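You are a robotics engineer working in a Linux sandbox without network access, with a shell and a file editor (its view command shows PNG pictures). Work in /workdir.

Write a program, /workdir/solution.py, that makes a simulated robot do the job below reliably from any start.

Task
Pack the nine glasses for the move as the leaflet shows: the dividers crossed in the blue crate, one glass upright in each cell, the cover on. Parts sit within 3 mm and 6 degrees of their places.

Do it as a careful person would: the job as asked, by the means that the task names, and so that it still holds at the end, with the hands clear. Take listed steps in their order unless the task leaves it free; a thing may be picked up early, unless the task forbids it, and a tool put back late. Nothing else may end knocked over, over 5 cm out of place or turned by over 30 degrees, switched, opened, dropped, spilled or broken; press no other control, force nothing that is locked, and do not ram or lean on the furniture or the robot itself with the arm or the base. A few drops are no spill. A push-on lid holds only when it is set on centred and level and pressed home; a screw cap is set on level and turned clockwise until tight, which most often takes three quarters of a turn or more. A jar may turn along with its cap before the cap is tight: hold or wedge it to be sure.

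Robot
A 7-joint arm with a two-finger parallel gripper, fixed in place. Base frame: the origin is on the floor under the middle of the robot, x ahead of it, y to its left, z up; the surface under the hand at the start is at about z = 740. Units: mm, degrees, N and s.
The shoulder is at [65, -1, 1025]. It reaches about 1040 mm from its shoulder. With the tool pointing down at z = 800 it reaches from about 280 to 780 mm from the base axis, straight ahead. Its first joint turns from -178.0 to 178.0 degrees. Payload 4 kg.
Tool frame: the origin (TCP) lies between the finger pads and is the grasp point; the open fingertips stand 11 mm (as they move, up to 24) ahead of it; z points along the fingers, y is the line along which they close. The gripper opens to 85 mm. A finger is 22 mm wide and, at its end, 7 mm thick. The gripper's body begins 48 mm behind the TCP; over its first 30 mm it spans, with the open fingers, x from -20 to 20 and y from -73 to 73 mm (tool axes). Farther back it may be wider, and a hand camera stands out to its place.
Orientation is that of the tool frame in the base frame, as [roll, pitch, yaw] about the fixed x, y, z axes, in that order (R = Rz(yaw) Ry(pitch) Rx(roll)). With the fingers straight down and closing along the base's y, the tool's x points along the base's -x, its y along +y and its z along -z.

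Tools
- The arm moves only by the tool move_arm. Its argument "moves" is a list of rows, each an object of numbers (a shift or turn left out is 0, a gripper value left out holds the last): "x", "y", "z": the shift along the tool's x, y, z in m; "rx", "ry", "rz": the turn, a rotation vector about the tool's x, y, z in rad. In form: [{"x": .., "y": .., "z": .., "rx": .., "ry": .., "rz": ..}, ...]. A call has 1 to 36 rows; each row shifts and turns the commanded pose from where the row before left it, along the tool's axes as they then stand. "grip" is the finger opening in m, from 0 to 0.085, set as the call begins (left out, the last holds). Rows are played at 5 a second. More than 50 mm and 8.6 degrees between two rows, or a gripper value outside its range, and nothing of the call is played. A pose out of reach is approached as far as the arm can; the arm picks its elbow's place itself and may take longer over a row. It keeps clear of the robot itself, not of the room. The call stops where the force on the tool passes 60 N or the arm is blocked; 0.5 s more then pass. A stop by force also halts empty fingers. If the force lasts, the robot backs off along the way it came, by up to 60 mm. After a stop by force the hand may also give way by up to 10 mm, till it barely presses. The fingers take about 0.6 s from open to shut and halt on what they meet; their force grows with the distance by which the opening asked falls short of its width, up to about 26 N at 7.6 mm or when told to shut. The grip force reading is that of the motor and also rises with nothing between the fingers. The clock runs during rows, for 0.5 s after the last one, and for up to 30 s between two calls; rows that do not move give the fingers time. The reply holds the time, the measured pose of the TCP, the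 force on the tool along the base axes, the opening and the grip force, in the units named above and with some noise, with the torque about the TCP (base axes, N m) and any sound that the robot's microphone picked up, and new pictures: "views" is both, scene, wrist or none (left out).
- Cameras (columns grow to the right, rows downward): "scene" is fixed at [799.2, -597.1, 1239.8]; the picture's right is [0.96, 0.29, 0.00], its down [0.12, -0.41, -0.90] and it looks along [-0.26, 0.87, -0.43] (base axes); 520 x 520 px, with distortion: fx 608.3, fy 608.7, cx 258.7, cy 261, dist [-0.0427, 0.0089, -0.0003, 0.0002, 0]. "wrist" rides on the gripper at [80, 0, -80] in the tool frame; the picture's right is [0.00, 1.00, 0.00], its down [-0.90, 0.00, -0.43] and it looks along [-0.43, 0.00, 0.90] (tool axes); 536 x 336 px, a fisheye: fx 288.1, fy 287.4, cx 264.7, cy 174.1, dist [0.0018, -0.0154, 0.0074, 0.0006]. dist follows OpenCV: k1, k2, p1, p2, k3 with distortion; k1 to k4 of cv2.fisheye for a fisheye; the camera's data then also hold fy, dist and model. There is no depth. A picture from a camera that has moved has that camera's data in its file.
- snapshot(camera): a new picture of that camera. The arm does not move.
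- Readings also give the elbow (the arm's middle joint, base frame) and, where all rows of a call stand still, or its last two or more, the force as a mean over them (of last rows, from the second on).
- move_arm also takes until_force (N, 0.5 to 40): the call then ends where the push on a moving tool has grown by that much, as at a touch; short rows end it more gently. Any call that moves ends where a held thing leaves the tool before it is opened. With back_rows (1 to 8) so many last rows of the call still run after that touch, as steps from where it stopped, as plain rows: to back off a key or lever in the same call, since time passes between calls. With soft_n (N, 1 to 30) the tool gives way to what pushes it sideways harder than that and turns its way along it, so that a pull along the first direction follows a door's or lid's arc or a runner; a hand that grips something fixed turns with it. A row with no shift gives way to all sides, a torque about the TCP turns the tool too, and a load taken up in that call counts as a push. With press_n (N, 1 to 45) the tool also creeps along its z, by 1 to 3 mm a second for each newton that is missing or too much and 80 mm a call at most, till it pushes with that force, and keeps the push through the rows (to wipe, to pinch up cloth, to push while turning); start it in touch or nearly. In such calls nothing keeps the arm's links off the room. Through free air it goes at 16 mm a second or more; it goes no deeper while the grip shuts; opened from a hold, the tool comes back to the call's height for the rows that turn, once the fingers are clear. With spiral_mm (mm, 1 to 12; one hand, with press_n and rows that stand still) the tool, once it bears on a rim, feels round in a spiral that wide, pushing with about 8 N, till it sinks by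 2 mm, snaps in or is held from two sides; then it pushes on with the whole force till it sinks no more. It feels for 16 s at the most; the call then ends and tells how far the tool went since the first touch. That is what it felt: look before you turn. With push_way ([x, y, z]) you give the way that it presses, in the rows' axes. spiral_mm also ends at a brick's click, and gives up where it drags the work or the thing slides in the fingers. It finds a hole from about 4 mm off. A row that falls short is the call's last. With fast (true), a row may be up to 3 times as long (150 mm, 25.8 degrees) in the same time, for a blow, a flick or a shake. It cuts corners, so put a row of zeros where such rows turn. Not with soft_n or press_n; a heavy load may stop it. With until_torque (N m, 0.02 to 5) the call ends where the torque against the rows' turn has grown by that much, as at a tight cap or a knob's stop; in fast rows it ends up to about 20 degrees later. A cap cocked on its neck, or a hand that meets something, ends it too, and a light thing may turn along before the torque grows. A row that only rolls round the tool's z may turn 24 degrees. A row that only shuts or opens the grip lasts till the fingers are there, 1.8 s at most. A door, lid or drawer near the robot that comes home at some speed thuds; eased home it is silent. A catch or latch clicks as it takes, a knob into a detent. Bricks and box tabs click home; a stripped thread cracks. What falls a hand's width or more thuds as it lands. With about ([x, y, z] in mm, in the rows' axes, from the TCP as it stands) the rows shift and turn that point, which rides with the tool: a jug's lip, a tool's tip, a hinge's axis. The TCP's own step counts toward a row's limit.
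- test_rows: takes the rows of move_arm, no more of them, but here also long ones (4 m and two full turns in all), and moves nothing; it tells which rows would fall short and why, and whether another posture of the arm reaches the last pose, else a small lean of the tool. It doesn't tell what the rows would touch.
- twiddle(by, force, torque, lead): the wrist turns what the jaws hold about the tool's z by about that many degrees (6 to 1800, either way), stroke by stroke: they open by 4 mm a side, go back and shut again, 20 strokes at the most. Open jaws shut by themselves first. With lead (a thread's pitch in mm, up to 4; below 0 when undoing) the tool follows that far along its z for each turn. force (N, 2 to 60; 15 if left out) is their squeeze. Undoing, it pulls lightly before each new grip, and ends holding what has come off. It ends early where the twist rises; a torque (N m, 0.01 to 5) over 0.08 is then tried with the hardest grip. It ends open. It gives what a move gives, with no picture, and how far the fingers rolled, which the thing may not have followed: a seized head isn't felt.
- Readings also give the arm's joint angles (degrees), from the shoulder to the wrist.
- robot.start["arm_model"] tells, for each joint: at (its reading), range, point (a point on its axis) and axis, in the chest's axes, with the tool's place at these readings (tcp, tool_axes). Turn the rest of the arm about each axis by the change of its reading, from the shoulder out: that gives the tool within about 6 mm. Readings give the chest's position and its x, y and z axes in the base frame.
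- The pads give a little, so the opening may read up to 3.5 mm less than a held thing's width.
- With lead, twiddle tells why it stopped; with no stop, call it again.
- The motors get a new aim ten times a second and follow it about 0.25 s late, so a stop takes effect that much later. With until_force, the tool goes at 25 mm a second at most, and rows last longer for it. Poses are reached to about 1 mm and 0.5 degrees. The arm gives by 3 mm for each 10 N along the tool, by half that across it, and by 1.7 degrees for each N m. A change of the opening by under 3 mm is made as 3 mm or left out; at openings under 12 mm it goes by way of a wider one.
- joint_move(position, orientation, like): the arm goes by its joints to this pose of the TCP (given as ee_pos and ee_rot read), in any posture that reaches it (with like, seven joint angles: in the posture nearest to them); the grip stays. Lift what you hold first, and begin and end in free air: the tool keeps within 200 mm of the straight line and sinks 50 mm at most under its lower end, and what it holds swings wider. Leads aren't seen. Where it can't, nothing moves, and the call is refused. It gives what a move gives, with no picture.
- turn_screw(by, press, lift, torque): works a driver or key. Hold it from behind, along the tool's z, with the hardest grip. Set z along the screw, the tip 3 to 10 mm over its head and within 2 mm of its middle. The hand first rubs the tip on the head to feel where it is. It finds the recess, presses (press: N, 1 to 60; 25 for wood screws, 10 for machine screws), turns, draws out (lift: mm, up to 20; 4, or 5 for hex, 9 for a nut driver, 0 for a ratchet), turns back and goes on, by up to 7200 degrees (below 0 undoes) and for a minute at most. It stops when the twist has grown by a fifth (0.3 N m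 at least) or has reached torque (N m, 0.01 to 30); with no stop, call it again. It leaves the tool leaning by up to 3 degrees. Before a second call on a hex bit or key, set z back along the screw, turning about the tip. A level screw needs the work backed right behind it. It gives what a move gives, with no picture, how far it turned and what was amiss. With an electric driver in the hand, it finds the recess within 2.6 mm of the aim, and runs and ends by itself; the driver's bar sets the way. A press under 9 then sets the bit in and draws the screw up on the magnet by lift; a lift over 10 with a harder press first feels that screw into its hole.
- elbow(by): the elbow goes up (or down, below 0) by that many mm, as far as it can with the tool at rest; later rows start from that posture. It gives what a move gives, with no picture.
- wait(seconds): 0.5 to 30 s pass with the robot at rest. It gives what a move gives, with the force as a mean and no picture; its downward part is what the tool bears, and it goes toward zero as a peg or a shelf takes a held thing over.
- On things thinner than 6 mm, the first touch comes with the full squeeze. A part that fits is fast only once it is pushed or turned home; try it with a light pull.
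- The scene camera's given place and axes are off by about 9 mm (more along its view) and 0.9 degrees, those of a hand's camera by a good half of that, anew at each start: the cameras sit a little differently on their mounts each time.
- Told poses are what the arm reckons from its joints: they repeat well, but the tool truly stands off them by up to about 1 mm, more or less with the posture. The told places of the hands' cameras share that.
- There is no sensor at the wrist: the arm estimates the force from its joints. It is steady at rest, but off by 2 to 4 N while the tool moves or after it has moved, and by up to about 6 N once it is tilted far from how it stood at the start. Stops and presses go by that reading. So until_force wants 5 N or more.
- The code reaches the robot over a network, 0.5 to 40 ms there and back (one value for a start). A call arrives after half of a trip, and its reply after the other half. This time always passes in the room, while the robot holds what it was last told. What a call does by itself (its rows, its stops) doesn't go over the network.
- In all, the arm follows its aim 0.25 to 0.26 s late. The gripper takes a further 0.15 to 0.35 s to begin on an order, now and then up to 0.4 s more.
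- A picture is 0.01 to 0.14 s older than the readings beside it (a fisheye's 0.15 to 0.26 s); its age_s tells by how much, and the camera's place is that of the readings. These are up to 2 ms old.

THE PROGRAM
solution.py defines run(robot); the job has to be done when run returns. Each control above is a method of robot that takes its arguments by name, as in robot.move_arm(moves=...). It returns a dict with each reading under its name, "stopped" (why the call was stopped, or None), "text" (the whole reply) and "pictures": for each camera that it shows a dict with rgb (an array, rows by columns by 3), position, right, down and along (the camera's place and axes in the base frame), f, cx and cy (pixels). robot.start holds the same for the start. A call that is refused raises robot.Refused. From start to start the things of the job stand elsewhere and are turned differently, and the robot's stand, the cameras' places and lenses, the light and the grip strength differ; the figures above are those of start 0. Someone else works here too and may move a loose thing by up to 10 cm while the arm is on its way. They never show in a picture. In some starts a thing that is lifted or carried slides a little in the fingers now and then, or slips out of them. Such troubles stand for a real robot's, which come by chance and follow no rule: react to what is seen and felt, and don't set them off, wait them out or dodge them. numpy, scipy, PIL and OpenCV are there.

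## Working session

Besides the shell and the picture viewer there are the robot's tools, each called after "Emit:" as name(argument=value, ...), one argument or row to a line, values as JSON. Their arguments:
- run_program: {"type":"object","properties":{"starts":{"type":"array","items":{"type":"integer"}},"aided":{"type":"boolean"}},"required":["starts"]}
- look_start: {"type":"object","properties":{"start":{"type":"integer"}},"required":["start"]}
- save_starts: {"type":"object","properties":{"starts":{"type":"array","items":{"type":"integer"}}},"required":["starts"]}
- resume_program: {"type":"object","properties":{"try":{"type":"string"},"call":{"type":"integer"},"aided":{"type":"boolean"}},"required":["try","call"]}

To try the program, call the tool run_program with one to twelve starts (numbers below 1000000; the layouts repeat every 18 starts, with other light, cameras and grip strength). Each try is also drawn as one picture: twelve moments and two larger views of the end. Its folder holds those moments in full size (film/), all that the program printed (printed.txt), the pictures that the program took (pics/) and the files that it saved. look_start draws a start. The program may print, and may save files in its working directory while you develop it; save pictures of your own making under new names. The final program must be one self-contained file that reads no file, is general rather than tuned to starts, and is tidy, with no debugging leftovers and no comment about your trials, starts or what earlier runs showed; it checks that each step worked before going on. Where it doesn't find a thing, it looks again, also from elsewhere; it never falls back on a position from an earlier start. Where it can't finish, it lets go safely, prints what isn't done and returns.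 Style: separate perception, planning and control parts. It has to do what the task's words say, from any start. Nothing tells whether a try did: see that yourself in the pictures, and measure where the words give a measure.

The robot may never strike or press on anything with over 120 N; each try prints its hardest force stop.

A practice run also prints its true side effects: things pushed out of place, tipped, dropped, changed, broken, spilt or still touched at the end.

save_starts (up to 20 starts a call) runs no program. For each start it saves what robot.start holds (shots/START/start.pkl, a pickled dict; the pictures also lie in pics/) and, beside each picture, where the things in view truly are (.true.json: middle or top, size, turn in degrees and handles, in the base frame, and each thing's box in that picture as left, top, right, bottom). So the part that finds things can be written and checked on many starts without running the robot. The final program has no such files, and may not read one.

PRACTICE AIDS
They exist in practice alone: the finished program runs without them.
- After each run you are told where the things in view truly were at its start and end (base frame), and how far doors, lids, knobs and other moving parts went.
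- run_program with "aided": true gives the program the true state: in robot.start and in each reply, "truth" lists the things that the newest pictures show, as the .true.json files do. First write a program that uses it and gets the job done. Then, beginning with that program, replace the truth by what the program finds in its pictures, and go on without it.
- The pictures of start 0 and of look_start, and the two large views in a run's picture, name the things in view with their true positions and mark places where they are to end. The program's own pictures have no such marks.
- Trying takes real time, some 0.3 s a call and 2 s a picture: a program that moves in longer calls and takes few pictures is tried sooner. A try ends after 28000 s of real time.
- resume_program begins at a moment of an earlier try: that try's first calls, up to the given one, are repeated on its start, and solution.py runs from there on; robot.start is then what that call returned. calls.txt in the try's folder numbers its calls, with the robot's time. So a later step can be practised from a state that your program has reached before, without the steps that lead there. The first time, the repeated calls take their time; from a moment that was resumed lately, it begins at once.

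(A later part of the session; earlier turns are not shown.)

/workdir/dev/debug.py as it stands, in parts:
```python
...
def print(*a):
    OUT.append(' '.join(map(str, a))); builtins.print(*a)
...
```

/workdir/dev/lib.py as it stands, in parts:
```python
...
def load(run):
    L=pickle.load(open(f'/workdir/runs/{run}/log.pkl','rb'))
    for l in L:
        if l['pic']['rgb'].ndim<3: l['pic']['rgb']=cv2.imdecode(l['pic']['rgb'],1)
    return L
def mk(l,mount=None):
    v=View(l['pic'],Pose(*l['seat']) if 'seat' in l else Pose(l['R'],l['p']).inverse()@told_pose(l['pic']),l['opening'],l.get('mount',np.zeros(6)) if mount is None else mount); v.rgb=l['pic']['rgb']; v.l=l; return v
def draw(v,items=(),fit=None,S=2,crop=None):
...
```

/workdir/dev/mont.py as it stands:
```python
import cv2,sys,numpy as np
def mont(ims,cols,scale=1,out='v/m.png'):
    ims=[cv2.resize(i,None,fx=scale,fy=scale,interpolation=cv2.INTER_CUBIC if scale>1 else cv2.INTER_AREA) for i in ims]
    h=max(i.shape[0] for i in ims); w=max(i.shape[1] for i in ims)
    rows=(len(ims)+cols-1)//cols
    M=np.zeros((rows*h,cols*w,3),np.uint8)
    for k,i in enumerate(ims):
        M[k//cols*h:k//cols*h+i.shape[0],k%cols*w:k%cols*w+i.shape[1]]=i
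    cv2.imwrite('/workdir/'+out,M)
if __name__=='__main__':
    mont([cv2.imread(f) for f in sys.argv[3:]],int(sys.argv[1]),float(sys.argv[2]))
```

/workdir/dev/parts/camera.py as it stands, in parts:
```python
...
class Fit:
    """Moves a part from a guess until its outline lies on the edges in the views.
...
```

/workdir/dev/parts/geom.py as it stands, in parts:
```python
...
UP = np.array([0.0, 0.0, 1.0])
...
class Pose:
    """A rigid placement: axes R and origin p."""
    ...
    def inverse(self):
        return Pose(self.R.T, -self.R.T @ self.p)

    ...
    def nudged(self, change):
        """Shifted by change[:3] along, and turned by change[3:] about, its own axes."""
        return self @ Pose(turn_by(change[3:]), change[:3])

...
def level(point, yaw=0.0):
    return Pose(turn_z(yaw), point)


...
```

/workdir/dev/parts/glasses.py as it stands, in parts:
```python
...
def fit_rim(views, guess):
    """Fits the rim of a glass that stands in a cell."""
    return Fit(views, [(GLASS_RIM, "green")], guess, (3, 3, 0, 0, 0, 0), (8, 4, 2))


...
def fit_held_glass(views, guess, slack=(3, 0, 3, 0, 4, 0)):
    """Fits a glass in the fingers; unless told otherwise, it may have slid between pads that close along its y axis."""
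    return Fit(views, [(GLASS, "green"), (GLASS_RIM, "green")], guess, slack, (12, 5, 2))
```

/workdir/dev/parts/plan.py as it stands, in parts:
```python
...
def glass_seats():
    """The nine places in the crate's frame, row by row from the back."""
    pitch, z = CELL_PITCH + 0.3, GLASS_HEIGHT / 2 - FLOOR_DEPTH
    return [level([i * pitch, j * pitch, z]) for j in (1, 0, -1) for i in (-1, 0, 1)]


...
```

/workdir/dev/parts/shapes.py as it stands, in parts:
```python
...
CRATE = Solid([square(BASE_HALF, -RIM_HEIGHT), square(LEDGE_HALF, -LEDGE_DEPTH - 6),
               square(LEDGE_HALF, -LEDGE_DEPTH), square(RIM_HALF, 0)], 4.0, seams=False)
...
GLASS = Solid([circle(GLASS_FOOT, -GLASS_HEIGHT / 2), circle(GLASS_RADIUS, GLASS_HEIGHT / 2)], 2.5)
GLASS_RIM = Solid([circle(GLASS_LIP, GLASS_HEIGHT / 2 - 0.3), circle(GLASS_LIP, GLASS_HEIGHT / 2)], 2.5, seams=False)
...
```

View /workdir/v/m.png

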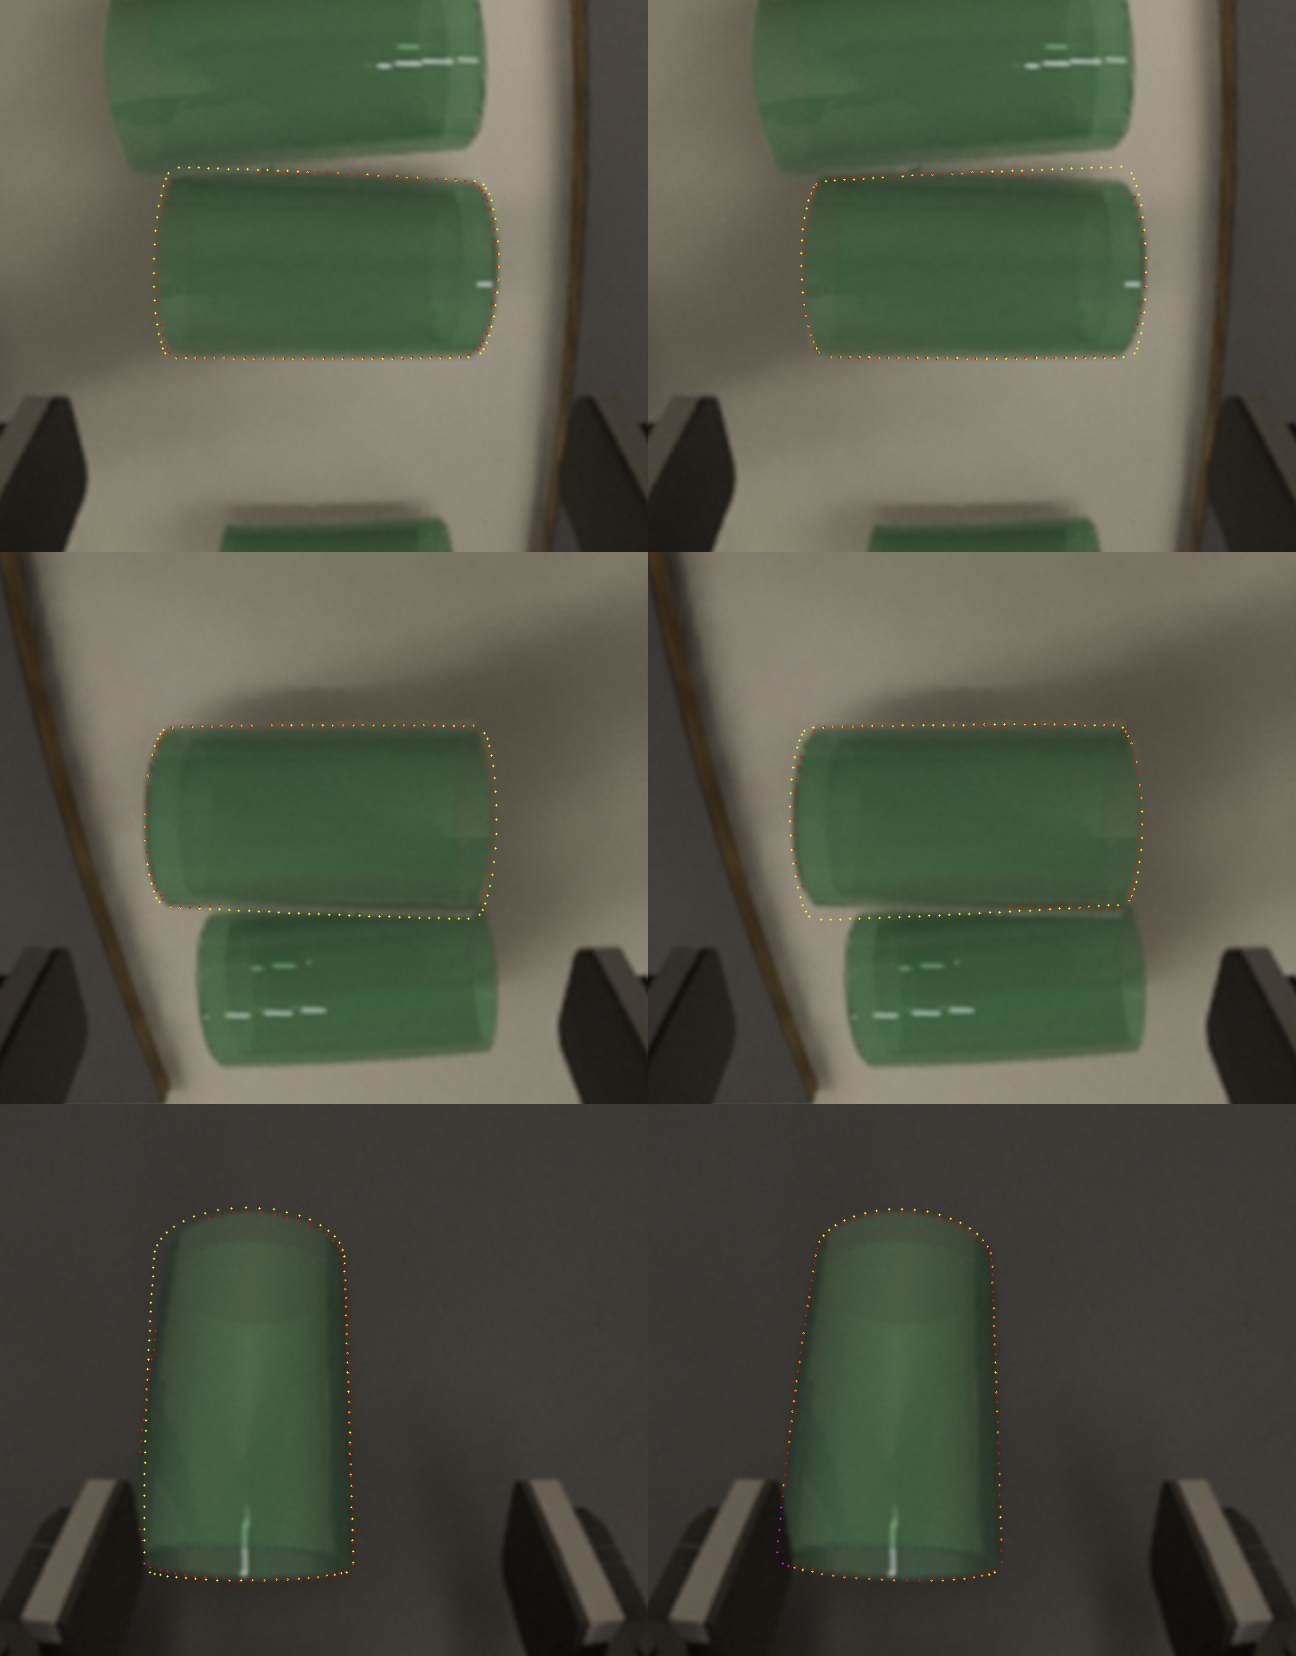

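```bash
cd /workdir/dev; cat > t_x.py <<'E'
from lib import *
for run in sorted(glob.glob('/workdir/runs/00[78]_*')):
    run=os.path.basename(run); L=load(run)
    for k,l in enumerate(L):
        if 'check_crate' in l['tag'] and ('put_cover' in l['tag'] or 'pack_glass' in l['tag']) and (run[:3]=='008' or k<105):
            v=mk(l); C=Pose(*l['crate']); f=Fit([v], [(CRATE, "blue")], C, (1.5, 1.5, 0, 0, 0, 0.5), (5, 2))
            print(run,k,round(f.match,2),np.array([fit_rim([v],f.pose@s).match for s in glass_seats()]))
    if run[:3]!='008': continue
    E=[]
    for k,l in enumerate(L):
        if l['tag'].endswith('insert_glass/align'):
            v=mk(l); t=min([t for t in l['truth'] if 'juice' in t['name']],key=lambda t:np.linalg.norm(t['centre']-v.tool([0,0,37])))
            g=level(v.tool([0,0,36.7]),v.tool.heading)
            f=fit_held_glass([v],g,(3,1.5,3,0,4,0)); E.append([f.match,*(v.tool.inverse()(f.pose.p)),*(f.pose.p-t['centre'])])
    E=np.array(E); print('   held',E.mean(0),E.std(0),E[:,0].min())
E
python t_x.py
```

```text
007_start0 84 0.9 [0.92 0.93 0.9  0.87 0.91 0.87 0.05 0.09 0.04]
007_start0 104 0.9 [0.93 0.94 0.9  0.86 0.92 0.85 0.9  0.89 0.92]
007_start1 99 0.87 [0.97 0.96 0.95 0.93 0.95 0.93 0.94 0.89 0.  ]
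007_start4 69 0.89 [0.88 0.87 0.88 0.86 0.88 0.85 0.92 0.86 0.2 ]
007_start4 79 0.88 [0.89 0.83 0.85 0.9  0.84 0.86 0.89 0.82 0.14]
007_start4 89 0.9 [0.9  0.83 0.89 0.86 0.87 0.88 0.91 0.83 0.17]
007_start4 99 0.91 [0.88 0.78 0.85 0.89 0.85 0.86 0.9  0.83 0.13]
008_start1 90 0.87 [0.92 0.95 0.94 0.9  0.94 0.91 0.94 0.89 0.94]
   held [ 0.65 -1.48  0.79 37.49  0.61  0.36 -0.38] [0.05 1.   0.1  0.34 0.29 0.32 0.27] 0.5707160127391759
008_start12 92 0.89 [0.88 0.91 0.94 0.88 0.9  0.88 0.92 0.84 0.91]
   held [ 0.61 -0.23  1.16 37.68  0.96  0.01 -0.74] [0.05 0.47 0.12 0.15 0.36 0.3  0.3 ] 0.5230757303021529
008_start14 76 0.81 [0.93 0.89 0.91 0.91 0.88 0.84 0.91 0.84 0.89]
   held [ 0.58  0.22  0.89 37.05  0.17  0.07 -0.25] [0.05 1.66 0.25 1.29 1.74 0.47 1.3 ] 0.5054094466763831
008_start2 38 0.97 [0.89 0.1  0.   0.05 0.19 0.1  0.   0.16 0.  ]
008_start2 73 0.94 [0.9  0.95 0.94 0.88 0.93 0.89 0.   0.1  0.  ]
008_start2 86 0.93 [0.87 0.93 0.92 0.88 0.92 0.87 0.   0.09 0.  ]
008_start2 97 0.92 [0.87 0.95 0.91 0.89 0.92 0.86 0.   0.1  0.  ]
   held [ 0.55 -1.52  0.64 37.5   1.77  0.27 -0.98] [0.07 0.6  0.15 0.42 0.34 0.4  0.32] 0.41594843699315315
008_start4 76 0.89 [0.84 0.85 0.82 0.89 0.85 0.81 0.86 0.85 0.88]
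   held [ 0.55 -1.81  0.77 36.98  0.3   0.65 -0.91] [0.09 1.8  0.34 1.37 2.16 0.46 1.47] 0.38705842778682686
008_start7 74 0.83 [0.85 0.87 0.87 0.87 0.84 0.86 0.86 0.81 0.86]
   held [ 0.56 -0.98  0.21 37.24  0.81 -0.48 -1.07] [0.12 1.92 0.67 1.21 1.65 0.58 1.5 ] 0.3620104856604888
```

```bash
cd /workdir/dev; cat > t_held.py <<'E'
from lib import *
import time
data=[]
for run in sorted(glob.glob('/workdir/runs/008_*')):
    L=load(os.path.basename(run))
    for k,l in enumerate(L):
        if l['tag'].endswith('insert_glass/align'):
            v=mk(l); g=level(v.tool([0,0,10])-26.7*UP,v.tool.heading); data.append((v,fit_held_glass([v],g,(3,1.5,3,0,4,0)).pose))
data=data[::2]
def about(g,ch): 
    c=Pose(np.eye(3),[0,0,27]); return (g@c).nudged(np.array(ch,float))@c.inverse()
def A(v,g): return Fit([v],[(GLASS,"green"),(GLASS_RIM,"green")],g,(3,1.5,3,0,4,0),(12,5,2))
def B(v,g): return Fit([v],[(GLASS,"green"),(GLASS_RIM,"green")],g,(5,1.5,5,0,8,0),(24,12,5,2))
def Cc(v,g): return Fit([v],[(GLASS,"green"),(GLASS_RIM,"green")],g,(5,1.5,5,0,8,0),(24,18,12,8,5,3,2))
def D(v,g): return max((A(v,about(g,[0,0,z,0,r,0])) for z in (0,-6) for r in (0,7,-7)),key=lambda f:f.match)
for name,F in (('A',A),('B',B),('C',Cc),('D',D)):
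  t0=time.time()
  for ch in ([0,0,0,0,0,0],[0,0,-5,0,0,0],[0,0,5,0,0,0],[0,0,10,0,0,0],[0,0,3,0,6,0],[0,0,3,0,-6,0],[4,0,3,0,0,0],[-4,0,3,0,10,0]):
    E=[]
    for v,g in data:
        f=F(v,about(g,ch)); e=g.inverse()@f.pose; E.append([np.linalg.norm(e([0,0,-38])[:2]),e.angle,f.match])
    E=np.array(E); bad=E[:,0]>2; print(name,ch,'med',np.median(E,0),'bad',bad.sum(),'/',len(E),'match of bad',E[bad,2][:8])
  print(time.time()-t0)
E
python t_held.py; cat > t_x.py <<'E'
from lib import *
ims=[]
for run,n in (('008_start7',(0,4,8)),('008_start2',(1,4,7))):
    L=[l for l in load(run) if l['tag'].endswith('insert_glass/align')]
    for k in n:
        v=mk(L[k]); g=level(v.tool([0,0,10])-26.7*UP,v.tool.heading); f=fit_held_glass([v],g,(3,1.5,3,0,4,0)); ims.append(draw(v,[(GLASS,f.pose),(GLASS_RIM,f.pose)],f.edges,S=2,crop=(110,40,430,336)))
mont(ims,3,0.8)
E
python t_x.py
```

```text
A [0, 0, 0, 0, 0, 0] med [0.01 0.01 0.6 ] bad 1 / 29 match of bad [0.33]
A [0, 0, -5, 0, 0, 0] med [0.02 0.01 0.58] bad 2 / 29 match of bad [0.38 0.33]
A [0, 0, 5, 0, 0, 0] med [0.01 0.01 0.59] bad 0 / 29 match of bad []
A [0, 0, 10, 0, 0, 0] med [1.1  0.88 0.37] bad 12 / 29 match of bad [0.16 0.13 0.17 0.07 0.18 0.19 0.37 0.06]
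A [0, 0, 3, 0, 6, 0] med [2.1  1.08 0.54] bad 15 / 29 match of bad [0.53 0.58 0.42 0.44 0.49 0.47 0.4  0.28]
A [0, 0, 3, 0, -6, 0] med [0.03 0.02 0.59] bad 2 / 29 match of bad [0.55 0.32]
A [4, 0, 3, 0, 0, 0] med [0.02 0.01 0.59] bad 2 / 29 match of bad [0.54 0.36]
A [-4, 0, 3, 0, 10, 0] med [6.07 3.63 0.33] bad 24 / 29 match of bad [0.29 0.52 0.22 0.54 0.33 0.31 0.16 0.22]
11.116579055786133
B [0, 0, 0, 0, 0, 0] med [0.01 0.01 0.57] bad 4 / 29 match of bad [0.53 0.36 0.49 0.32]
B [0, 0, -5, 0, 0, 0] med [0.02 0.01 0.57] bad 4 / 29 match of bad [0.56 0.36 0.51 0.41]
B [0, 0, 5, 0, 0, 0] med [0.01 0.01 0.58] bad 4 / 29 match of bad [0.53 0.38 0.48 0.41]
B [0, 0, 10, 0, 0, 0] med [0.02 0.01 0.57] bad 6 / 29 match of bad [0.56 0.54 0.4  0.48 0.43 0.33]
B [0, 0, 3, 0, 6, 0] med [0.02 0.02 0.57] bad 6 / 29 match of bad [0.53 0.5  0.52 0.43 0.28 0.41]
B [0, 0, 3, 0, -6, 0] med [0.01 0.01 0.58] bad 2 / 29 match of bad [0.38 0.4 ]
B [4, 0, 3, 0, 0, 0] med [0.01 0.01 0.58] bad 3 / 29 match of bad [0.53 0.35 0.33]
B [-4, 0, 3, 0, 10, 0] med [0.09 0.07 0.57] bad 12 / 29 match of bad [0.53 0.58 0.41 0.45 0.49 0.47 0.45 0.49]
14.85084581375122
C [0, 0, 0, 0, 0, 0] med [0.03 0.02 0.57] bad 5 / 29 match of bad [0.53 0.57 0.32 0.44 0.41]
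C [0, 0, -5, 0, 0, 0] med [0.02 0.02 0.57] bad 5 / 29 match of bad [0.53 0.57 0.32 0.45 0.41]
C [0, 0, 5, 0, 0, 0] med [0.03 0.02 0.57] bad 5 / 29 match of bad [0.53 0.57 0.32 0.4  0.41]
C [0, 0, 10, 0, 0, 0] med [0.03 0.03 0.58] bad 5 / 29 match of bad [0.53 0.58 0.31 0.43 0.43]
C [0, 0, 3, 0, 6, 0] med [0.02 0.02 0.57] bad 6 / 29 match of bad [0.53 0.57 0.34 0.44 0.38 0.41]
C [0, 0, 3, 0, -6, 0] med [0.02 0.02 0.58] bad 5 / 29 match of bad [0.53 0.58 0.31 0.45 0.41]
C [4, 0, 3, 0, 0, 0] med [0.03 0.02 0.58] bad 5 / 29 match of bad [0.53 0.58 0.31 0.44 0.4 ]
C [-4, 0, 3, 0, 10, 0] med [0.03 0.02 0.57] bad 6 / 29 match of bad [0.53 0.57 0.5  0.44 0.38 0.41]
24.05122399330139
D [0, 0, 0, 0, 0, 0] med [0.04 0.02 0.6 ] bad 4 / 29 match of bad [0.59 0.61 0.46 0.43]
D [0, 0, -5, 0, 0, 0] med [0.04 0.03 0.6 ] bad 5 / 29 match of bad [0.59 0.61 0.5  0.46 0.46]
D [0, 0, 5, 0, 0, 0] med [0.03 0.02 0.6 ] bad 3 / 29 match of bad [0.59 0.61 0.45]
D [0, 0, 10, 0, 0, 0] med [0.04 0.02 0.6 ] bad 2 / 29 match of bad [0.6  0.49]
D [0, 0, 3, 0, 6, 0] med [0.02 0.02 0.6 ] bad 2 / 29 match of bad [0.6  0.45]
D [0, 0, 3, 0, -6, 0] med [0.04 0.05 0.6 ] bad 4 / 29 match of bad [0.59 0.6  0.46 0.53]
D [4, 0, 3, 0, 0, 0] med [0.04 0.03 0.6 ] bad 3 / 29 match of bad [0.59 0.63 0.46]
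D [-4, 0, 3, 0, 10, 0] med [0.29 0.08 0.57] bad 14 / 29 match of bad [0.53 0.59 0.43 0.44 0.49 0.47 0.46 0.36]
65.92553091049194
```

View /workdir/v/m.png

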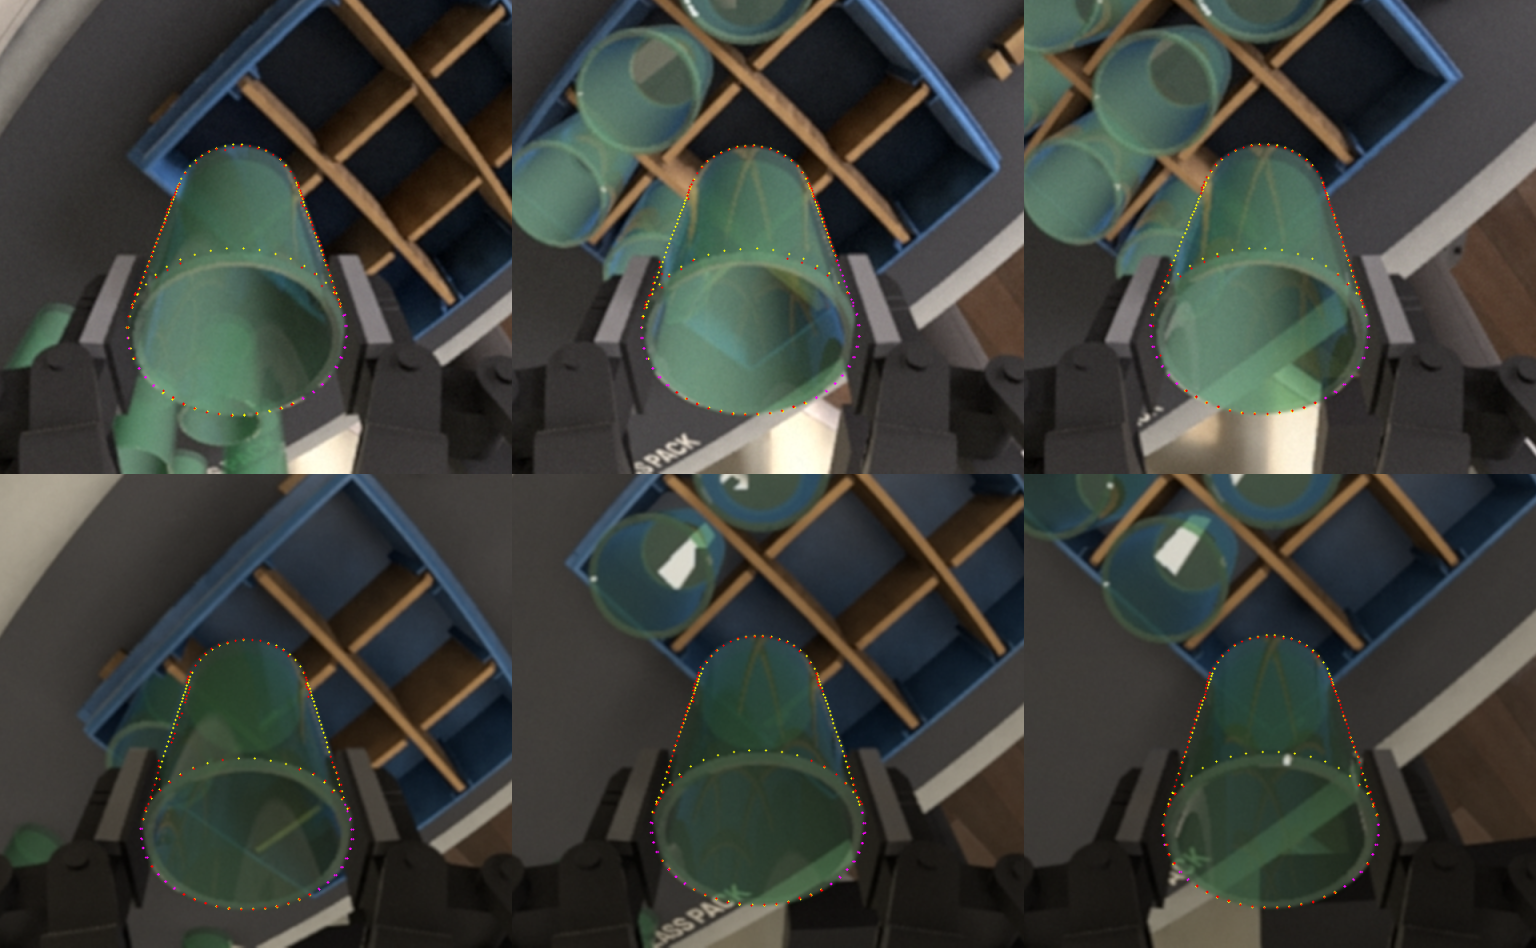

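```bash
cd /workdir; ls; ls dev dev/parts; wc -l dev/parts/*
```

```text
dev
pics
runs
shots
solution.py
start0
v
dev:
_all.py
aided1.py
base0.py
build.py
cal.pkl
cal1.py
cal2.py
cam0.py
chan.py
debug.py
ed.py
lib.py
mont.py
parts
t_cal.py
t_cov.py
t_dend.py
t_dend2.py
t_dfind.py
t_dims.py
t_div.py
t_gclose.py
t_gdims.py
t_gfind.py
t_green.py
t_held.py
t_plan.py
t_reach.py
t_seat.py
t_x.py
x004.npy

dev/parts:
camera.py
consts.py
control.py
cover.py
crate.py
dividers.py
geom.py
glasses.py
head.py
job.py
plan.py
shapes.py
  183 dev/parts/camera.py
   34 dev/parts/consts.py
  108 dev/parts/control.py
   32 dev/parts/cover.py
   62 dev/parts/crate.py
   40 dev/parts/dividers.py
   90 dev/parts/geom.py
   75 dev/parts/glasses.py
   11 dev/parts/head.py
  356 dev/parts/job.py
  163 dev/parts/plan.py
   85 dev/parts/shapes.py
 1239 total
```

```bash
cd /workdir/dev/parts; cat head.py consts.py geom.py shapes.py camera.py
```

```text
"""Packs nine glasses into a crate: two pairs of crossed dividers, one glass to each cell, then the cover."""

from contextlib import suppress
from functools import partial
from itertools import product

import cv2
import numpy as np
from scipy import ndimage
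from scipy.optimize import least_squares
from scipy.spatial.transform import Rotation

# Sizes of the kit, in mm.
TABLE_GUESS = 740.0
BOARD_THICKNESS = 12.0
RIM_HEIGHT, RIM_HALF, BASE_HALF = 52.4, 90.85, 93.0
LEDGE_DEPTH, LEDGE_HALF = 20.7, 99.75
FLOOR_DEPTH = 47.4
CELL_PITCH = 59.0
DIVIDER_LENGTH, DIVIDER_HEIGHT, DIVIDER_THICKNESS, DIVIDER_CUT = 173.0, 50.0, 4.0, 4.0
GLASS_LIP, GLASS_RADIUS, GLASS_FOOT, GLASS_HEIGHT = 24.7, 24.4, 22.8, 77.5
COVER_HALF, COVER_HEIGHT, COVER_SEAT = 96.6, 56.0, 37.6
KNOB_RADIUS, KNOB_STEM, KNOB_HEIGHT = 18.45, 15.2, 28.0

# The room round the crate, in mm along its axes (x towards the rack), and what stands in it.
BENCH_LOW, BENCH_HIGH = np.array([-575.0, -600.0]), np.array([700.0, 280.0])
STAGE_MIDDLE, STAGE_HALF = np.array([-260.0, 0.0]), np.array([60.0, 100.0])
CLEAR_HEIGHT = 44.0

# How far the parts are lifted, and how far over their seats they are lined up.
DIVIDER_RISE, DIVIDER_HOVER = CLEAR_HEIGHT + RIM_HEIGHT, DIVIDER_HEIGHT + 8
GLASS_HOVER = CLEAR_HEIGHT + FLOOR_DEPTH
COVER_HOVER = CLEAR_HEIGHT + COVER_HEIGHT - COVER_SEAT

# The leans of the fingers that a grasp may have, and the turns at which they fit between packed glasses.
TILTS, DIAGONALS = (0, 6, 12, 18), (45, 135, 225, 315)

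# Finger openings for going round each part.
DIVIDER_OPENING, GLASS_OPENING, END_OPENING, KNOB_OPENING = 18.0, 66.0, 85.0, 62.0

# Views of the crate for calibration (turn, distance, tilt, offset to the side), and spots to look down on.
CALIBRATION_VIEWS = [(120, 200, 25, 0), (60, 200, 0, 0), (0, 260, 25, 90), (0, 260, 25, -90), (-60, 200, 0, 0),
                     (-120, 200, 25, 0)]
RACK_SPOTS = [(130, 0), (250, 0)]
BENCH_SPOTS = [(260, -90), (200, 90), (0, -90), (-200, 90), (-260, -90), (-420, 90), (-460, -80)]
# --------------------------------------------------------------------------------------
# Geometry
# --------------------------------------------------------------------------------------

UP = np.array([0.0, 0.0, 1.0])


def wrap(angle, period=360.0):
    return (angle + period / 2) % period - period / 2


def angle_of(vector):
    return np.degrees(np.arctan2(vector[1], vector[0]))


def unit(vector):
    return vector / np.linalg.norm(vector, axis=-1, keepdims=True)


def direction(angle):
    return turn_z(angle)[:, 0]


def turn_z(angle):
    c, s = np.cos(np.radians(angle)), np.sin(np.radians(angle))
    return np.array([[c, -s, 0], [s, c, 0], [0, 0, 1.0]])


def turn_by(degrees):
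    return Rotation.from_rotvec(np.radians(degrees)).as_matrix()


class Pose:
    """A rigid placement: axes R and origin p."""

    def __init__(self, R, p):
        self.R, self.p = np.array(R, float), np.array(p, float)

    def __matmul__(self, other):
        return Pose(self.R @ other.R, self.R @ other.p + self.p)

    def __call__(self, points):
        return np.asarray(points, float) @ self.R.T + self.p

    def inverse(self):
        return Pose(self.R.T, -self.R.T @ self.p)

    def shifted(self, shift):
        return Pose(self.R, self.p + shift)

    def raised(self, rise):
        return self.shifted(rise * UP)

    def at_height(self, z):
        return self.raised(z - self.p[2])

    def backed(self, distance):
        """For a tool pose: drawn back along the fingers."""
        return self.shifted(-distance * self.R[:, 2])

    def nudged(self, change):
        """Shifted by change[:3] along, and turned by change[3:] about, its own axes."""
        return self @ Pose(turn_by(change[3:]), change[:3])

    @property
    def angle(self):
        return np.degrees(Rotation.from_matrix(self.R).magnitude())

    @property
    def yaw(self):
        return angle_of(self.R[:, 0])

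    @property
    def heading(self):
        """For a tool pose: the side on which the hand's camera stands."""
        return angle_of([self.R[0, 0] - self.R[1, 1], self.R[1, 0] + self.R[0, 1]])

    @property
    def lean(self):
        """For a tool pose: the turn that takes the fingers from straight down to where they point."""
        return Rotation.from_matrix(self.R @ tool_pose(self.p, self.heading).R.T).as_rotvec(degrees=True)


def level(point, yaw=0.0):
    return Pose(turn_z(yaw), point)


def tool_pose(point, heading, tilt=0.0):
    """The tool pointing down, its fingers leaning towards the heading by tilt."""
    return Pose(turn_z(heading) @ np.diag([1.0, -1.0, -1.0]) @ turn_by([0, tilt, 0]), point)
# --------------------------------------------------------------------------------------
# Shapes of the parts and of the hand
# --------------------------------------------------------------------------------------

class Solid:
    """A convex body given as a stack of rings, whose outline can be looked for in pictures."""

    def __init__(self, rings, spacing, seams=True):
        rings = np.array(rings, float)
        self.corners = rings.reshape(-1, 3)
        self.middle = self.corners.mean(axis=0)
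        after = np.roll(rings, -1, axis=1)
        sides = unit(np.cross(after[:-1] - rings[:-1], rings[1:] - rings[:-1]))
        sides *= np.sign(np.sum(sides * (rings[:-1] - self.middle), axis=-1, keepdims=True))
        cap = np.broadcast_to(unit(rings[-1].mean(axis=0) - rings[0].mean(axis=0)), sides[:1].shape)
        faces = np.concatenate([-cap, sides, cap])
        edges = [(rings, after, faces[:-1], faces[1:])]
        if seams:
            edges.append((rings[:-1], rings[1:], sides, np.roll(sides, 1, axis=1)))
        samples = []
        for group in edges:
            for a, b, left, right in zip(*(part.reshape(-1, 3) for part in group)):
                length = np.linalg.norm(b - a)
                count = max(1, int(round(length / spacing)))
                samples += [(a + (b - a) * (k + 0.5) / count, (b - a) / length, left, right) for k in range(count)]
        self.points, self.tangents, self.left, self.right = np.array(samples).transpose(1, 0, 2)

    def outline(self, eye):
        """Points of the outline as seen from eye, with their tangents and outward directions."""
        sight = unit(self.points - eye)
        on = np.sum(sight * self.left, axis=1) * np.sum(sight * self.right, axis=1) < 0
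        on &= np.abs(np.sum(sight * self.tangents, axis=1)) < 0.95
        outward = unit(np.cross(self.tangents[on], sight[on]))
        outward *= np.sign(np.sum(outward * (self.points[on] - self.middle), axis=1, keepdims=True))
        return self.points[on], self.tangents[on], outward


def rectangle(x, y, z):
    return [(x, y, z), (-x, y, z), (-x, -y, z), (x, -y, z)]


def square(half, z):
    return rectangle(half, half, z)


def circle(radius, z, count=48):
    angles = np.linspace(0, 2 * np.pi, count, endpoint=False)
    return np.column_stack([radius * np.cos(angles), radius * np.sin(angles), np.full(count, float(z))])


def divider_face(y):
    x, z, cut = DIVIDER_LENGTH / 2, DIVIDER_HEIGHT / 2, DIVIDER_CUT
    half = [(x - cut, -z), (x, cut - z), (x, z - cut), (x - cut, z)]
    return [(side * a, y, side * b) for side in (1, -1) for a, b in half]


CRATE = Solid([square(BASE_HALF, -RIM_HEIGHT), square(LEDGE_HALF, -LEDGE_DEPTH - 6),
               square(LEDGE_HALF, -LEDGE_DEPTH), square(RIM_HALF, 0)], 4.0, seams=False)
DIVIDER = Solid([divider_face(-DIVIDER_THICKNESS / 2), divider_face(DIVIDER_THICKNESS / 2)], 1.3)
DIVIDER_TOP = Solid([rectangle(DIVIDER_LENGTH / 2 - 2, DIVIDER_THICKNESS / 2, DIVIDER_HEIGHT / 2 - depth)
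                     for depth in (0.3, 0)], 1.3, seams=False)
GLASS = Solid([circle(GLASS_FOOT, -GLASS_HEIGHT / 2), circle(GLASS_RADIUS, GLASS_HEIGHT / 2)], 2.5)
GLASS_RIM = Solid([circle(GLASS_LIP, GLASS_HEIGHT / 2 - 0.3), circle(GLASS_LIP, GLASS_HEIGHT / 2)], 2.5, seams=False)
COVER = Solid([square(COVER_HALF, -COVER_HEIGHT), square(COVER_HALF, 0)], 4.0)
KNOB = Solid([circle(KNOB_STEM, 0), circle(KNOB_RADIUS, KNOB_HEIGHT - 8), circle(KNOB_RADIUS, KNOB_HEIGHT - 3.4),
              circle(KNOB_STEM, KNOB_HEIGHT)], 2.5, seams=False)


def fingertip(opening):
    """How far the fingertips stand ahead of the tool's origin."""
    return np.sqrt(57.15 ** 2 - (opening / 2 - 5.1) ** 2) - 32.3


def hand_boxes(opening):
    """The hand as boxes (low corner, high corner) in the tool's frame; the fingers come first."""
    half, tip = opening / 2, fingertip(opening)
    right = np.array([[(-11, half, tip - 37), (11, half + 7, tip)],
                      [(-13.5, half, tip - 50), (13.5, half + 16, tip - 32)],
                      [(-19.5, half, tip - 62), (19.5, half + 24, tip - 41)],
                      [(-19.5, half / 2, -50), (19.5, half + 31, tip - 52)]])
    left = np.where([False, True, False], -right[:, ::-1], right)
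    body = [[(-20, -half - 31, -80), (20, half + 31, -48)], [(-46, -46, -310), (46, 46, -80)],
            [(-65, -20, -105), (-20, 20, -55)], [(40, -20, -110), (100, 20, -66)],
            [(40, -48, -165), (92, 48, -130)]]
    return np.concatenate([right, left, body])
# --------------------------------------------------------------------------------------
# Perception: pictures and the fitting of outlines
# --------------------------------------------------------------------------------------

def told_pose(picture):
    axes = np.column_stack([picture["right"], picture["down"], picture["along"]])
    return Pose(Rotation.from_matrix(axes).as_matrix(), picture["position"])


class View:
    """One picture, split into colour channels, with the camera and the hand as they stood.

    seat is the camera's told place on the tool; mount is how far it truly sits off that place.
    """

    def __init__(self, picture, seat, opening, mount):
        self.told = told_pose(picture)
        self.fisheye = picture["model"] == "fisheye"
        self.focal = np.array([picture["f"], picture["fy"]])
        self.centre = np.array([picture["cx"], picture["cy"]])
        self.dist = np.array(picture["dist"])
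        self.tool, self.opening = self.told @ seat.inverse(), opening
        self.camera = self.told.nudged(mount) if self.fisheye else self.told
        red, green, blue = balanced(picture["rgb"]).transpose(2, 0, 1)
        self.light = (red + green + blue) / 3
        self.green = green - (red + blue) / 2
        self.blue = blue - red
        self.brown = red - blue
        self.size = np.array(red.shape[::-1])

    def share(self, channel, blur=1.0):
        """A colour channel as a share of the brightness."""
        return cv2.GaussianBlur(getattr(self, channel), (0, 0), blur) / (cv2.GaussianBlur(self.light, (0, 0), blur) + 15)

    def project(self, points):
        q = (np.asarray(points) - self.camera.p) @ self.camera.R
        r = np.hypot(q[..., 0], q[..., 1]) + 1e-9
        return q[..., :2] * (self.bend(np.arctan2(r, q[..., 2])) / r)[..., None] * self.focal + self.centre

    def bend(self, angle):
        """Distance from the picture's centre, in focal lengths, of a ray at this angle to the axis."""
        k = self.dist
        if self.fisheye:
            s = np.minimum(angle, 1.4) ** 2
            return angle * (1 + s * (k[0] + s * (k[1] + s * (k[2] + s * k[3]))))
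        r = np.tan(np.minimum(angle, 1.0))
        return r * (1 + r * r * (k[0] + r * r * k[1]))

    def rays(self, pixels):
        q = (np.asarray(pixels, float) - self.centre) / self.focal
        r = np.hypot(q[..., 0], q[..., 1]) + 1e-9
        angles = np.linspace(0, 1.4 if self.fisheye else 0.9, 600)
        angle = np.interp(r, self.bend(angles), angles)
        local = np.concatenate([q * (np.sin(angle) / r)[..., None], np.cos(angle)[..., None]], axis=-1)
        return local @ self.camera.R.T

    def on_level(self, pixels, z):
        """Where the rays through these pixels meet the height z."""
        rays = self.rays(pixels)
        return self.camera.p + rays * ((z - self.camera.p[2]) / np.minimum(rays[..., 2:], -1e-3))

    def inside(self, pixels, margin=3):
        return np.all((pixels >= margin) & (pixels <= self.size - 1 - margin), axis=-1)

    def hidden(self, points, margin=1.0):
        """Which of these points the fingers hide."""
        to_tool = self.tool.inverse()
        eye = to_tool(self.camera.p)
        sight = to_tool(points) - eye
        sight = np.where(np.abs(sight) < 1e-6, 1e-6, sight)
        hit = np.zeros(sight.shape[:-1], bool)
        for low, high in hand_boxes(self.opening)[:9]:
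            a, b = (low - margin - eye) / sight, (high + margin - eye) / sight
            near, far = np.minimum(a, b).max(axis=-1), np.maximum(a, b).min(axis=-1)
            hit |= (near < far) & (near > 0) & (near < 1)
        return hit

    def sees(self, points):
        return self.inside(self.project(points)) & ~self.hidden(points)

    def read(self, image, points):
        """An image's values at points that lie beyond the hand; not a number where they are out of sight."""
        coarse = np.mgrid[2:self.size[0]:4, 2:self.size[1]:4].T
        blocked = self.hidden(self.camera.p + 400 * self.rays(coarse), 2.0)
        pixels = self.project(points)
        seen = self.inside(pixels) & (sample(blocked.astype(np.float32), (pixels - 2) / 4) == 0)
        return np.where(seen, sample(image, pixels), np.nan)


def balanced(rgb):
    """The picture with its grey surfaces made neutral and its exposure evened out a little."""
    rgb = np.asarray(rgb, np.float32)
    pixels = cv2.blur(rgb, (3, 3))[::3, ::3].reshape(-1, 3)
    pixels = pixels[(pixels.min(axis=1) > 20) & (pixels.max(axis=1) < 245)]
    casts, cast = np.log(pixels / pixels[:, 1:2]), np.zeros(3, np.float32)
    for tolerance in (0.25, 0.15, 0.1, 0.1):
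        grey = casts[np.abs(casts - cast).max(axis=1) < tolerance]
        if len(grey) > 200:
            cast = np.median(grey, axis=0)
    return rgb * np.exp(-cast)


def sample(image, pixels):
    return ndimage.map_coordinates(image, [pixels[..., 1], pixels[..., 0]], order=1, mode="nearest")


def grid(frame, half_x, half_y, step):
    """Points on the frame's plane, in rows along its x axis."""
    x, y = np.meshgrid(np.arange(-half_x, half_x + 0.1, step), np.arange(-half_y, half_y + 0.1, step))
    return frame(np.stack([x, y, 0 * x], axis=-1))


def agreed(layers, least=2):
    """The lowest value that the views give for each point, or zero if too few of them see it."""
    layers = np.array(layers)
    seen = np.isfinite(layers)
    return np.where(seen.sum(axis=0) >= least, np.where(seen, layers, np.inf).min(axis=0), 0).astype(np.float32)


# For each channel: the least fall across a part's outline that counts as an edge, per pixel.
LEAST_FALL = {"blue": 4.0, "brown": 4.0, "green": 1.3, "light": 2.5}


class Edges:
    """The places in one view where the outline of a part was found near where it was expected."""

    def __init__(self, view, solid, channel, pose, reach):
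        points, tangents, outward = solid.outline(pose.inverse()(view.camera.p))
        seen = view.sees(pose(points))
        points, tangents, outward = points[seen], tangents[seen], outward[seen]
        pixels = view.project(pose(points))
        along = unit(view.project(pose(points + 0.1 * tangents)) - pixels)
        across = along[:, ::-1] * [1, -1]
        across *= np.sign(np.sum(across * (view.project(pose(points + 0.1 * outward)) - pixels), axis=1, keepdims=True))
        steps = np.arange(-reach - 3, reach + 3.01, 0.5)
        lines = pixels[:, None] + steps[:, None] * across[:, None]
        profile = sum(sample(getattr(view, channel), lines + side * along[:, None]) for side in (-1, 0, 1)) / 3
        fall = -2 * ndimage.gaussian_filter1d(profile, 1.8, axis=1, order=1, mode="nearest")
        if channel == "light":
            fall = np.abs(fall)
        peaks = (fall >= np.roll(fall, 1, axis=1)) & (fall > np.roll(fall, -1, axis=1)) & (np.abs(steps) <= reach)
        peaks &= (fall > LEAST_FALL[channel]) & view.inside(lines, 2)
        if channel in ("blue", "brown"):
            peaks &= np.roll(profile, 4, axis=1) > 2 * LEAST_FALL[channel]
            peaks &= np.roll(profile, -5, axis=1) < 0.5 * np.roll(profile, 4, axis=1)
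        found = peaks.any(axis=1)
        best = np.argmax(peaks * fall * np.exp(-0.5 * (steps / reach) ** 2), axis=1)[found]
        before, at, after = (fall[found][np.arange(len(best)), best + k] for k in (-1, 0, 1))
        offset = steps[best] + 0.25 * (before - after) / (before - 2 * at + after - 1e-9)
        self.view, self.expected = view, len(points)
        self.points, self.across = points[found], across[found]
        self.pixels = pixels[found] + offset[:, None] * self.across

    def misses(self, pose):
        return np.sum((self.view.project(pose(self.points)) - self.pixels) * self.across, axis=1)


class Fit:
    """Moves a part from a guess until its outline lies on the edges in the views.

    slack tells how far the guess may be off, along and about the part's own axes (mm, degrees; 0 fixes it).
    match is the share of the visible outline that ends on an edge, for the piece in view that fits worst.
    """

    def __init__(self, views, parts, guess, slack, reaches=(8, 4, 2)):
        slack = np.asarray(slack, float)
        free = np.eye(6)[slack > 0] * slack

        def errors(values):
            pose = guess.nudged(values @ free)
            misses = np.concatenate([edge.misses(pose) for edge in edges]) / scale
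            return np.r_[np.sign(misses) * np.sqrt(np.log1p(misses ** 2)) * scale, values]

        values, self.pose = np.zeros(len(free)), guess
        for reach in reaches:
            edges = [Edges(view, solid, channel, self.pose, reach) for view in views for solid, channel in parts]
            scale = max(1.0, reach / 4)
            values = least_squares(errors, values, max_nfev=12, x_scale="jac").x
            self.pose = guess.nudged(values @ free)
        self.edges = edges
        counts = [(np.sum(np.exp(-0.5 * edge.misses(self.pose) ** 2)), edge.expected) for edge in edges]
        counts = np.reshape(counts, (len(views), len(parts), 2)).sum(axis=0)
        self.match = min((hits / expected for hits, expected in counts if expected >= 15), default=0.0)
```

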